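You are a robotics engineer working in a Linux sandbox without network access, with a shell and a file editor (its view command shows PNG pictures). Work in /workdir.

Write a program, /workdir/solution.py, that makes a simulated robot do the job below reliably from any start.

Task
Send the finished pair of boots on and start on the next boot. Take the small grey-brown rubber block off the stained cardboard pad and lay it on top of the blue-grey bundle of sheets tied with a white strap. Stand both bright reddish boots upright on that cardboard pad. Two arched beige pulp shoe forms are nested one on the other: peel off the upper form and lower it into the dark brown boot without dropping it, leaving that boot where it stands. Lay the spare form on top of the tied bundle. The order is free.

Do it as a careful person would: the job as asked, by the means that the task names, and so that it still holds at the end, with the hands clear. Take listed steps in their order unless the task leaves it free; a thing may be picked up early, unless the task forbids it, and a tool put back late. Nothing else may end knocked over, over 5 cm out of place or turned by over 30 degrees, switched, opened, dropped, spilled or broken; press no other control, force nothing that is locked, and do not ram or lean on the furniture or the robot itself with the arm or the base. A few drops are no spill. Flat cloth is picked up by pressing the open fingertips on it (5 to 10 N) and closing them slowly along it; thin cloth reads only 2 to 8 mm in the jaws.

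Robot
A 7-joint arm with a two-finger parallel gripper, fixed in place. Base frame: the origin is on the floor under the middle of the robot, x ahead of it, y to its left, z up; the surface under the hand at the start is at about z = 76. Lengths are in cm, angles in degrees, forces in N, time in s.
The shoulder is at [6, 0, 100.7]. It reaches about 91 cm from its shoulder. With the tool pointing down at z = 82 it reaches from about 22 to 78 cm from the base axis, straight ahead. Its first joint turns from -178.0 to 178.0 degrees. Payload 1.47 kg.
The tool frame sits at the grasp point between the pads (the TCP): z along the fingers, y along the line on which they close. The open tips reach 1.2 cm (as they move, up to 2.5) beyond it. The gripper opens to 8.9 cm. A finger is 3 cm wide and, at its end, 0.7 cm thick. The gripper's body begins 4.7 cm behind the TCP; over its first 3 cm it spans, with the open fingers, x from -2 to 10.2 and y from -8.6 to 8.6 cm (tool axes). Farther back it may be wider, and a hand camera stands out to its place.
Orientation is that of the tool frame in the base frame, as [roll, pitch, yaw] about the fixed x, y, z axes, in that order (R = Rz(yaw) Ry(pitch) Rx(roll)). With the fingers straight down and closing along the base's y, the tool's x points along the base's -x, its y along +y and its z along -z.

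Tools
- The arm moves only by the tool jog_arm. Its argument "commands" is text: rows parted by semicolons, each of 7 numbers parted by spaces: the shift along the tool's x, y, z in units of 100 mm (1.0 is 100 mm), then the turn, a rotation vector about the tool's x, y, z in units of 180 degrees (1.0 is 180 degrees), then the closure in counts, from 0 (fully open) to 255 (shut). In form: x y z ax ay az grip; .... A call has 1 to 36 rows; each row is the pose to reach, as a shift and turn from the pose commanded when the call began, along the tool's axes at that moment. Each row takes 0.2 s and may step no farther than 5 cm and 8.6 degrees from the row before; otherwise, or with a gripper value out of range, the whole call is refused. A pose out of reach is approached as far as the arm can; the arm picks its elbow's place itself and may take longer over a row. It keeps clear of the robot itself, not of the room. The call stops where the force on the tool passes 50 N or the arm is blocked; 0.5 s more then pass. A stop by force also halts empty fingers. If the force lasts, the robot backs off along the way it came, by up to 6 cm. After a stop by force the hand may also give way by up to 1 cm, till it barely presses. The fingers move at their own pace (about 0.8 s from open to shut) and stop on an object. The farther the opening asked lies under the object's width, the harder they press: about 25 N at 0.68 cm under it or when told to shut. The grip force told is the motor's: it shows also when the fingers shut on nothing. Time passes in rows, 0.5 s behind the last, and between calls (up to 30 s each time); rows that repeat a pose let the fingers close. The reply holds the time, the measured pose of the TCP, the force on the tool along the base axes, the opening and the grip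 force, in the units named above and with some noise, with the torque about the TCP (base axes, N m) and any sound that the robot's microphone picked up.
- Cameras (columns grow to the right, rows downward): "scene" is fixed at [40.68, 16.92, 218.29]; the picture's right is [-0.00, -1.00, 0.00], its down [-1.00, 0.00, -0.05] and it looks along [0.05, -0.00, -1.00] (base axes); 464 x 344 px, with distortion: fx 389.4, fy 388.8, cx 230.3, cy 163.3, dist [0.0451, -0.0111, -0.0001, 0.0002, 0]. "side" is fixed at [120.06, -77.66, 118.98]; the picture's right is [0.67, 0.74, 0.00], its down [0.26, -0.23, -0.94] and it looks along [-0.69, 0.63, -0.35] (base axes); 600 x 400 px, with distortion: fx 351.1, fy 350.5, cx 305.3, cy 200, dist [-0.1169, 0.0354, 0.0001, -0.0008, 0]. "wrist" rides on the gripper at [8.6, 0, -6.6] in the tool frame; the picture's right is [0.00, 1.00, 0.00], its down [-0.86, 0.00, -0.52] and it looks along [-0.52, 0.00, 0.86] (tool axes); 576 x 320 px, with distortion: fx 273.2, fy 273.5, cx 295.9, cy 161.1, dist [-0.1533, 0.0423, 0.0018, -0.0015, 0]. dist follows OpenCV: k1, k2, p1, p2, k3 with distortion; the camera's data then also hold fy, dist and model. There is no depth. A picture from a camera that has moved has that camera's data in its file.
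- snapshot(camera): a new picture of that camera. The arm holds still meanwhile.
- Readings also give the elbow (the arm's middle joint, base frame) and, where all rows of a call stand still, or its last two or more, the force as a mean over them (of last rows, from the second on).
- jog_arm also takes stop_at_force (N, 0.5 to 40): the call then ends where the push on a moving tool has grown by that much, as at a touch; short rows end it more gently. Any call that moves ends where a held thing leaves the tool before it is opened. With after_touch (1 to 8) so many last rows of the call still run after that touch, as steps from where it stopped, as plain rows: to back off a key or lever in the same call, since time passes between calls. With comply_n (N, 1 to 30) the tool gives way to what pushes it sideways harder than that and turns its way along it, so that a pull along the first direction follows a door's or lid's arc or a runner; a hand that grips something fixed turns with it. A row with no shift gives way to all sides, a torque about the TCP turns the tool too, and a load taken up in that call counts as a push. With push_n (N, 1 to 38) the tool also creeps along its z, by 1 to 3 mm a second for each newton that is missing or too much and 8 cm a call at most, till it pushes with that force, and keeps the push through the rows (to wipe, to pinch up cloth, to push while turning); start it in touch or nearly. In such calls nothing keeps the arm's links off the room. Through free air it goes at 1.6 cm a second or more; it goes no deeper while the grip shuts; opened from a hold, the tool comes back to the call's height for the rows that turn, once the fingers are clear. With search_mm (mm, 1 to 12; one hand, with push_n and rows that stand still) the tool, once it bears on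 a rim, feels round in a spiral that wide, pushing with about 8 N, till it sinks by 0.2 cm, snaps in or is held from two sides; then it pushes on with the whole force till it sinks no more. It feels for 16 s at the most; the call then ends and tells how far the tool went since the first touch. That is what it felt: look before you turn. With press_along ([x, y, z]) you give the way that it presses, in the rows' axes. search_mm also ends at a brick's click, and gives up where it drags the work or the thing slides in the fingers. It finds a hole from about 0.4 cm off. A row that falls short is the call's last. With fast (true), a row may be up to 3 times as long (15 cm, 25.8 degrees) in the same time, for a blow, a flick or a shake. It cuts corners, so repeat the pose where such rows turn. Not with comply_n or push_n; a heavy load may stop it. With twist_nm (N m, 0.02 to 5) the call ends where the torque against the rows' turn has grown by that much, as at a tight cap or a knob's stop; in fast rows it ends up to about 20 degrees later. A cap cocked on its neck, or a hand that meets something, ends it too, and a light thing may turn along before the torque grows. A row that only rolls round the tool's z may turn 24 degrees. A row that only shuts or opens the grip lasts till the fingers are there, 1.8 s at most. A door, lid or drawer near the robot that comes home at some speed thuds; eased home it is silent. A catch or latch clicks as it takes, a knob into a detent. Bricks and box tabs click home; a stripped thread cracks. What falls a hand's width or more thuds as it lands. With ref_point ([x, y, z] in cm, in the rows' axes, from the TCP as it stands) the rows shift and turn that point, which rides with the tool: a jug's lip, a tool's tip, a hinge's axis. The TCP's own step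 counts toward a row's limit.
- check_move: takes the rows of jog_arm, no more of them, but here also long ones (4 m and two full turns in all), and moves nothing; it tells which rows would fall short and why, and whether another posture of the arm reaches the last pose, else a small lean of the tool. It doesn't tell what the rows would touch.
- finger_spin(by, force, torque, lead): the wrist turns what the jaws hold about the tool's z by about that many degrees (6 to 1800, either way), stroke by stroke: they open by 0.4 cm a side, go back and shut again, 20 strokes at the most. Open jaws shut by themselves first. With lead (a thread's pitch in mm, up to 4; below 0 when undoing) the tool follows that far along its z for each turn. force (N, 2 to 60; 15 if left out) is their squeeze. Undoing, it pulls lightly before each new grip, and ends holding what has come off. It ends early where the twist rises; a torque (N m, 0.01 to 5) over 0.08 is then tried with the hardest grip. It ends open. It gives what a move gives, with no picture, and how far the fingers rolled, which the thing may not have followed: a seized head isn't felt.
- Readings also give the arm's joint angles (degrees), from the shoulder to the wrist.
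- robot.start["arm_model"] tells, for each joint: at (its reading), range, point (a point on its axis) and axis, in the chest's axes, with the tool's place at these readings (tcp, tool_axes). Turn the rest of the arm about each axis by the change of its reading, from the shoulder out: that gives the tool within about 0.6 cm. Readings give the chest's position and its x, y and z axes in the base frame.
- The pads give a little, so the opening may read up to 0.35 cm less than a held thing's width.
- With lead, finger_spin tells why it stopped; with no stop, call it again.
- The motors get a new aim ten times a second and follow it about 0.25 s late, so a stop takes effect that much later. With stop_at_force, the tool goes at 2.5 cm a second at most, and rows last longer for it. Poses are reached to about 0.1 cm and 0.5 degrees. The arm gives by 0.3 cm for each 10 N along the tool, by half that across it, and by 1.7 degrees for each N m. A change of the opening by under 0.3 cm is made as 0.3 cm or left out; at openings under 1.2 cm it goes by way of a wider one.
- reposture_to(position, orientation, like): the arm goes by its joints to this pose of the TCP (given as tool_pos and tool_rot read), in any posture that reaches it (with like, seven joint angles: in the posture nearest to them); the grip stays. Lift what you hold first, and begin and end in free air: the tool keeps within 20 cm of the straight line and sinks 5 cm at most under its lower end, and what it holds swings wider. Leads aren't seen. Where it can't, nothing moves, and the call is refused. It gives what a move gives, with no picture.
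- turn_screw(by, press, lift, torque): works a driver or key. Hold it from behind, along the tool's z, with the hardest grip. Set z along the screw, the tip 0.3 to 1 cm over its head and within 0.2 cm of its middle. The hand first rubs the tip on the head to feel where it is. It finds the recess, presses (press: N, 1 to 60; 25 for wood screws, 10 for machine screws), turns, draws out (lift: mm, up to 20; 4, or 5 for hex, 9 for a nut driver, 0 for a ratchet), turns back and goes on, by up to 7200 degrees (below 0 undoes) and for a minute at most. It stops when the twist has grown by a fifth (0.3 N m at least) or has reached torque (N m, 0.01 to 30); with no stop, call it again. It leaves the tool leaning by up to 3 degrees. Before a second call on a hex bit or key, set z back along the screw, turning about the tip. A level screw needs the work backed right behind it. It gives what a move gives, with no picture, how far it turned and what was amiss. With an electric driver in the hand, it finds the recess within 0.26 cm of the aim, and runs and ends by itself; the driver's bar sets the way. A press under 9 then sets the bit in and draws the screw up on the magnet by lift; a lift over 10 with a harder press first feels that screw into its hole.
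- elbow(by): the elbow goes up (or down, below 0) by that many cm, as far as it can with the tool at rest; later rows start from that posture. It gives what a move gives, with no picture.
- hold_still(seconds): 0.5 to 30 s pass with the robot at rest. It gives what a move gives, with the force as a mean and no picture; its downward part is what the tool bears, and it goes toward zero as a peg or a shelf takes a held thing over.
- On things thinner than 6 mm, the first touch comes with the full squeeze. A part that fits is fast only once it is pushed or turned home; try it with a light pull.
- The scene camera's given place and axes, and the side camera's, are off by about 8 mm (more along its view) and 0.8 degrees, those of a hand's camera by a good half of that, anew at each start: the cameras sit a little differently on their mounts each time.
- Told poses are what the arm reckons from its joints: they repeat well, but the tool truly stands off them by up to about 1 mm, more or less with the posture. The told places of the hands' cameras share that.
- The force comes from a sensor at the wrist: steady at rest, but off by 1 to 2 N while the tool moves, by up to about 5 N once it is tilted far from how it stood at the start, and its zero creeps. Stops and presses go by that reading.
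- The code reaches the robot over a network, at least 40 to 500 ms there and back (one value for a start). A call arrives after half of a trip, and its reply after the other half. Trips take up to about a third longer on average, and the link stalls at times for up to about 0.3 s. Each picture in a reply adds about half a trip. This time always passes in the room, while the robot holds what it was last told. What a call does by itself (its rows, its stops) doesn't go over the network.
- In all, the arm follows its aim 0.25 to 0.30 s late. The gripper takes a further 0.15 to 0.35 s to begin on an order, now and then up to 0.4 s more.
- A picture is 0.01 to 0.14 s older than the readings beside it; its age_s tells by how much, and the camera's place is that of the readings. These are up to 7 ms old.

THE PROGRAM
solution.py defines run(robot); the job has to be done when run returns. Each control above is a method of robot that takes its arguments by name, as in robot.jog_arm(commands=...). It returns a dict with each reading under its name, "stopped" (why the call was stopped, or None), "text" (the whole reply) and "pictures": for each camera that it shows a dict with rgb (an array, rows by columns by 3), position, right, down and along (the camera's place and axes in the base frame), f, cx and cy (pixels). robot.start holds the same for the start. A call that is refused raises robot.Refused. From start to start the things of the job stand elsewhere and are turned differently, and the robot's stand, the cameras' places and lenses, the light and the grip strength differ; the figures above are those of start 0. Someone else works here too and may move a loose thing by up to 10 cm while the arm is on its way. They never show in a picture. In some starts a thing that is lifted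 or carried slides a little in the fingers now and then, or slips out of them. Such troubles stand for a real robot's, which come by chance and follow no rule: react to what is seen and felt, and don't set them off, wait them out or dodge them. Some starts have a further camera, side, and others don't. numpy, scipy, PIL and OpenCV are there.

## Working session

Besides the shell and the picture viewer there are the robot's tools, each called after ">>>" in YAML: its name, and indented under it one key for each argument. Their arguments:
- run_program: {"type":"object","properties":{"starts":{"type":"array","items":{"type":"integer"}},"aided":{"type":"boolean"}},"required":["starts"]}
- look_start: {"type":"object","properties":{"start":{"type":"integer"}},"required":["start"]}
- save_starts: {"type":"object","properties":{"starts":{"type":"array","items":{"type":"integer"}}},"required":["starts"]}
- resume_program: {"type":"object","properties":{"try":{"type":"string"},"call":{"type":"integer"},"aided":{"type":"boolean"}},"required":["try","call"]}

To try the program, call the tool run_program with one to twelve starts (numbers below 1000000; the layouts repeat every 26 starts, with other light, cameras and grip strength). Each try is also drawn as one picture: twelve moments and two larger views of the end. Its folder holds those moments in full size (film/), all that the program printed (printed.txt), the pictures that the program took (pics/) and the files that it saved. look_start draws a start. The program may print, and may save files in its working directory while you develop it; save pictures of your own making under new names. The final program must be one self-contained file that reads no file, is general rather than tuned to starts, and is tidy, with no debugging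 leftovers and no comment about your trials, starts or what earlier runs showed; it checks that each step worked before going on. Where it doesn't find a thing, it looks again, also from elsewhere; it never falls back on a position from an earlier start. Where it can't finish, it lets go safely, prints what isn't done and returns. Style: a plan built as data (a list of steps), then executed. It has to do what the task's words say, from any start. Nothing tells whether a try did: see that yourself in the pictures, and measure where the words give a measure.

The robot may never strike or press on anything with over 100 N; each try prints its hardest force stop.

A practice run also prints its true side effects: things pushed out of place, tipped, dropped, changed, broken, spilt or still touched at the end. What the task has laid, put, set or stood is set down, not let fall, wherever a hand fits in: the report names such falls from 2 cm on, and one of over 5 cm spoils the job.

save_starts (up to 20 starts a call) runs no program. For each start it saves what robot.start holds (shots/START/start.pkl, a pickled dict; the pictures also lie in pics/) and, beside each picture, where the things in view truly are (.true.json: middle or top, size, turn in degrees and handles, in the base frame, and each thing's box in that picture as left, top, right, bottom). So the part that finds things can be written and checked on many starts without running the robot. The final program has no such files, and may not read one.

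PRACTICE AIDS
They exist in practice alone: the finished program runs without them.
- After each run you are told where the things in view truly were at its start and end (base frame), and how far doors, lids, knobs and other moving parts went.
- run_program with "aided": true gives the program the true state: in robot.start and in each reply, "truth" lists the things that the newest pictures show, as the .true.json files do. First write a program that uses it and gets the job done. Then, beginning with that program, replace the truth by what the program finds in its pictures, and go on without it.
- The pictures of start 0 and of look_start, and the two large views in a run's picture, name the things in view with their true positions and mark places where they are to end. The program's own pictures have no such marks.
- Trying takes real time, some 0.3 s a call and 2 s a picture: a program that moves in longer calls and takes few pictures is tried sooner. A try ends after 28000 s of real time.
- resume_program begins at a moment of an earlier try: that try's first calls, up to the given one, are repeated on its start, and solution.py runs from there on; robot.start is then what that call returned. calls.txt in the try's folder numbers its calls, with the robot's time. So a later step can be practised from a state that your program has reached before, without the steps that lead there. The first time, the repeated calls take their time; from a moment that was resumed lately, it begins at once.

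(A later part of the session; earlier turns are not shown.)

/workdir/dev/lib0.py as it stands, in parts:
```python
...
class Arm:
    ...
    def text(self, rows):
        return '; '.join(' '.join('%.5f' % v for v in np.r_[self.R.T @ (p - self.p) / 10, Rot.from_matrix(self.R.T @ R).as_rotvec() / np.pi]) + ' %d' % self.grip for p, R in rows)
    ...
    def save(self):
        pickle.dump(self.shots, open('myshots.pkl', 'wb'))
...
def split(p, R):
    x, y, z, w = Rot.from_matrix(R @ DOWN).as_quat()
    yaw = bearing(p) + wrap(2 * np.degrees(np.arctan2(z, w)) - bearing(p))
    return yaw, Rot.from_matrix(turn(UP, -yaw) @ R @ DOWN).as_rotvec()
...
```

View /workdir/dev/m.png

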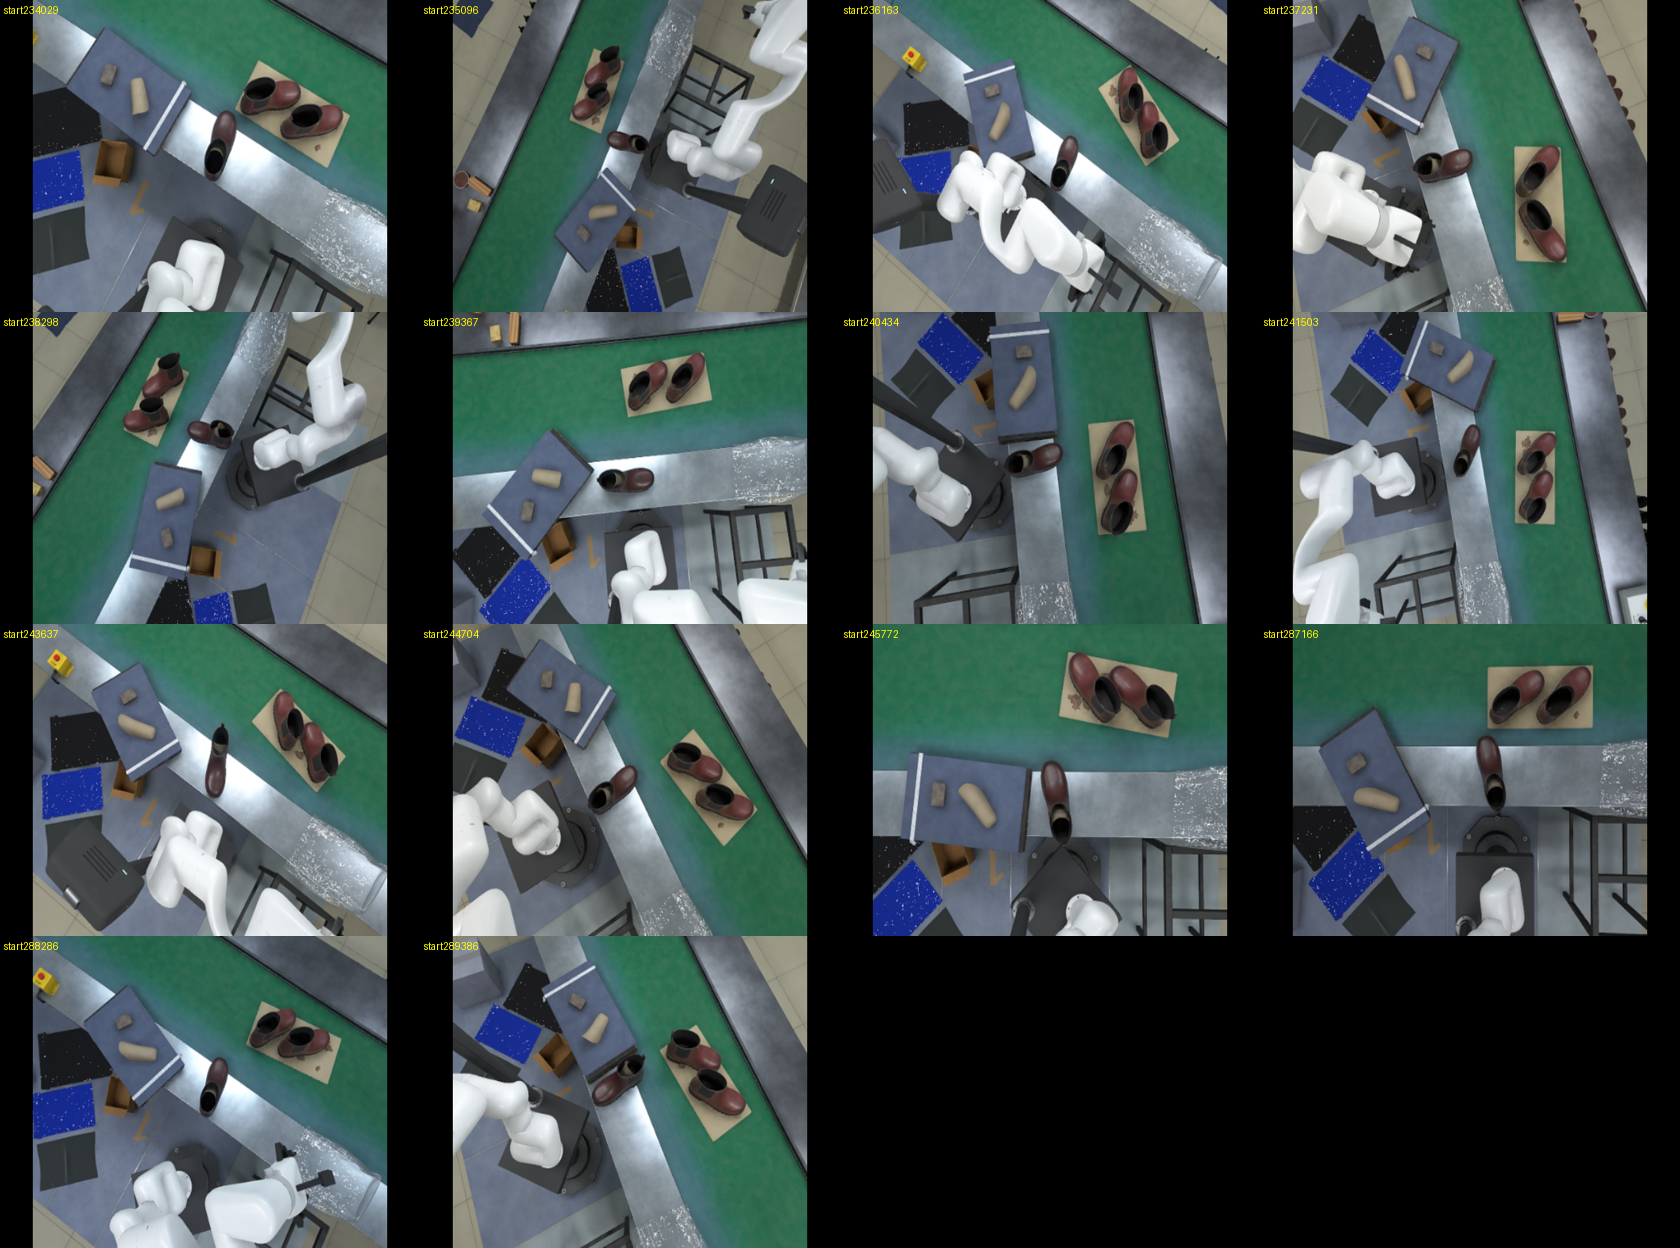

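```bash
cd /workdir; python - <<'EOF'
from PIL import Image,ImageDraw
import glob
rs=sorted(glob.glob('runs/068_*'))
im=Image.new('RGB',(520*2,386))
for i,r in enumerate(rs):
    t=Image.open(sorted(glob.glob(r+'/film/11_*'))[0]).convert('RGB').resize((520,386)); ImageDraw.Draw(t).text((4,4),r[9:],fill='yellow'); im.paste(t,(520*i,0))
im.save('dev/m.png')
EOF
for r in runs/06[5-8]_*; do echo -n "${r#runs/} snaps=$(grep -c snapshot $r/calls.txt) $(cmp -s $r/solution.py solution.py && echo same) $(cat $r/printed.txt | tr '\n' ' ')"; echo; done; md5sum solution.py; grep -n -i "open(\|pickle\|truth\|trial\|debug" solution.py; grep -n "print(" solution.py
```

```text
065_start234029 snaps=34 same All done. 
065_start235096 snaps=34 same All done. 
065_start236163 snaps=34 same All done. 
065_start237231 snaps=34 same All done. 
065_start238298 snaps=34 same All done. 
065_start239367 snaps=34 same All done. 
065_start240434 snaps=34 same All done. 
065_start241503 snaps=34 same All done. 
065_start243637 snaps=34 same All done. 
065_start244704 snaps=34 same All done. 
065_start245772 snaps=34 same All done. 
066_start287166 snaps=36 same All done. 
066_start288286 snaps=34 same All done. 
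066_start289386 snaps=34 same All done. 
068_start338016 snaps=34 same All done. 
068_start94 snaps=34 same All done. 
29bc62d4ab98d26234d890eea934cf9f  solution.py
1302:            print(f"Setback in looking round: {reason}.")
1316:            print(f"Putting off '{step.words}': {reason}.")
1319:            print(f"Setback in '{step.words}': {reason}.")
1335:            print("All done.")
1339:            print(f"Not done: {step.words}.", *[f"The {name} was not found." for name in step.missing(job.world)])
```

View /workdir/dev/m.png

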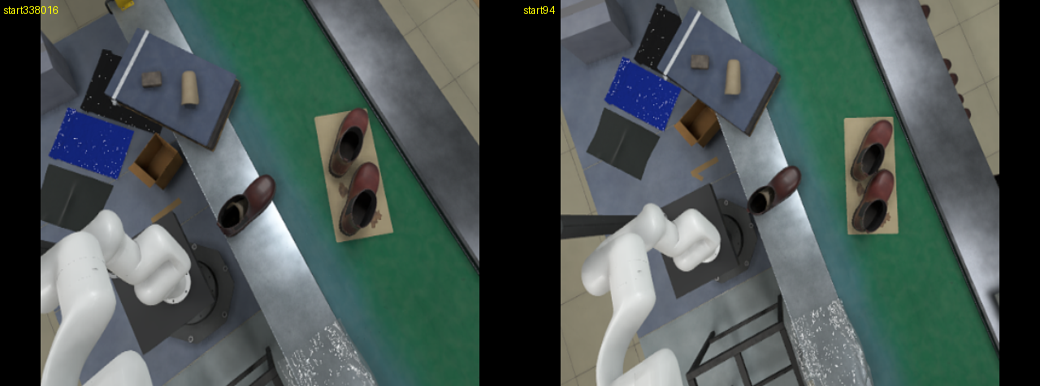

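```bash
cd /workdir; python - <<'EOF'
from PIL import Image,ImageDraw
import glob
fs=sorted(glob.glob('runs/066_start287166/pics/*_wrist.png'))[6:32]
im=Image.new('RGB',(252*6,140*5))
for i,f in enumerate(fs):
    t=Image.open(f).convert('RGB').resize((252,140)); ImageDraw.Draw(t).text((4,4),f.split('/')[-1][:3],fill='yellow'); im.paste(t,(252*(i%6),140*(i//6)))
im.save('dev/m.png')
EOF
```

```text
(no output)
```

View /workdir/dev/m.png

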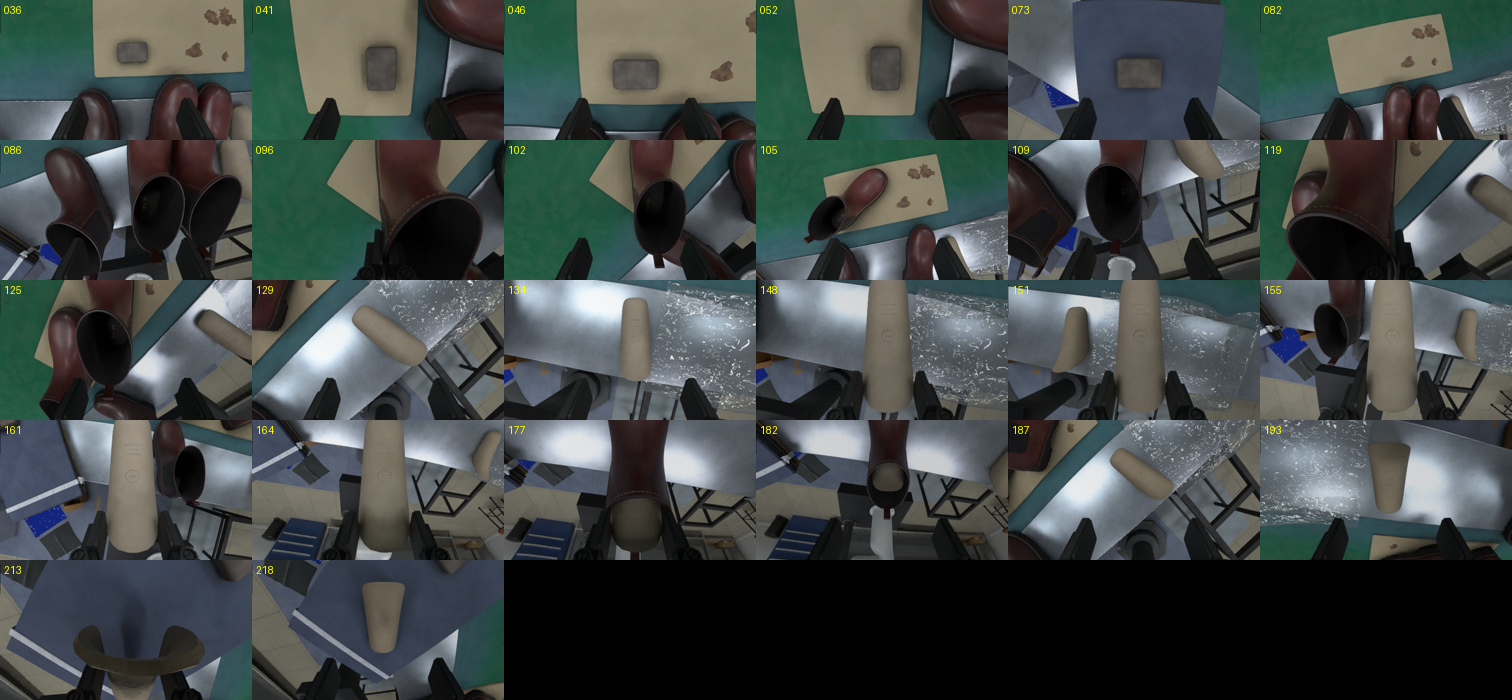

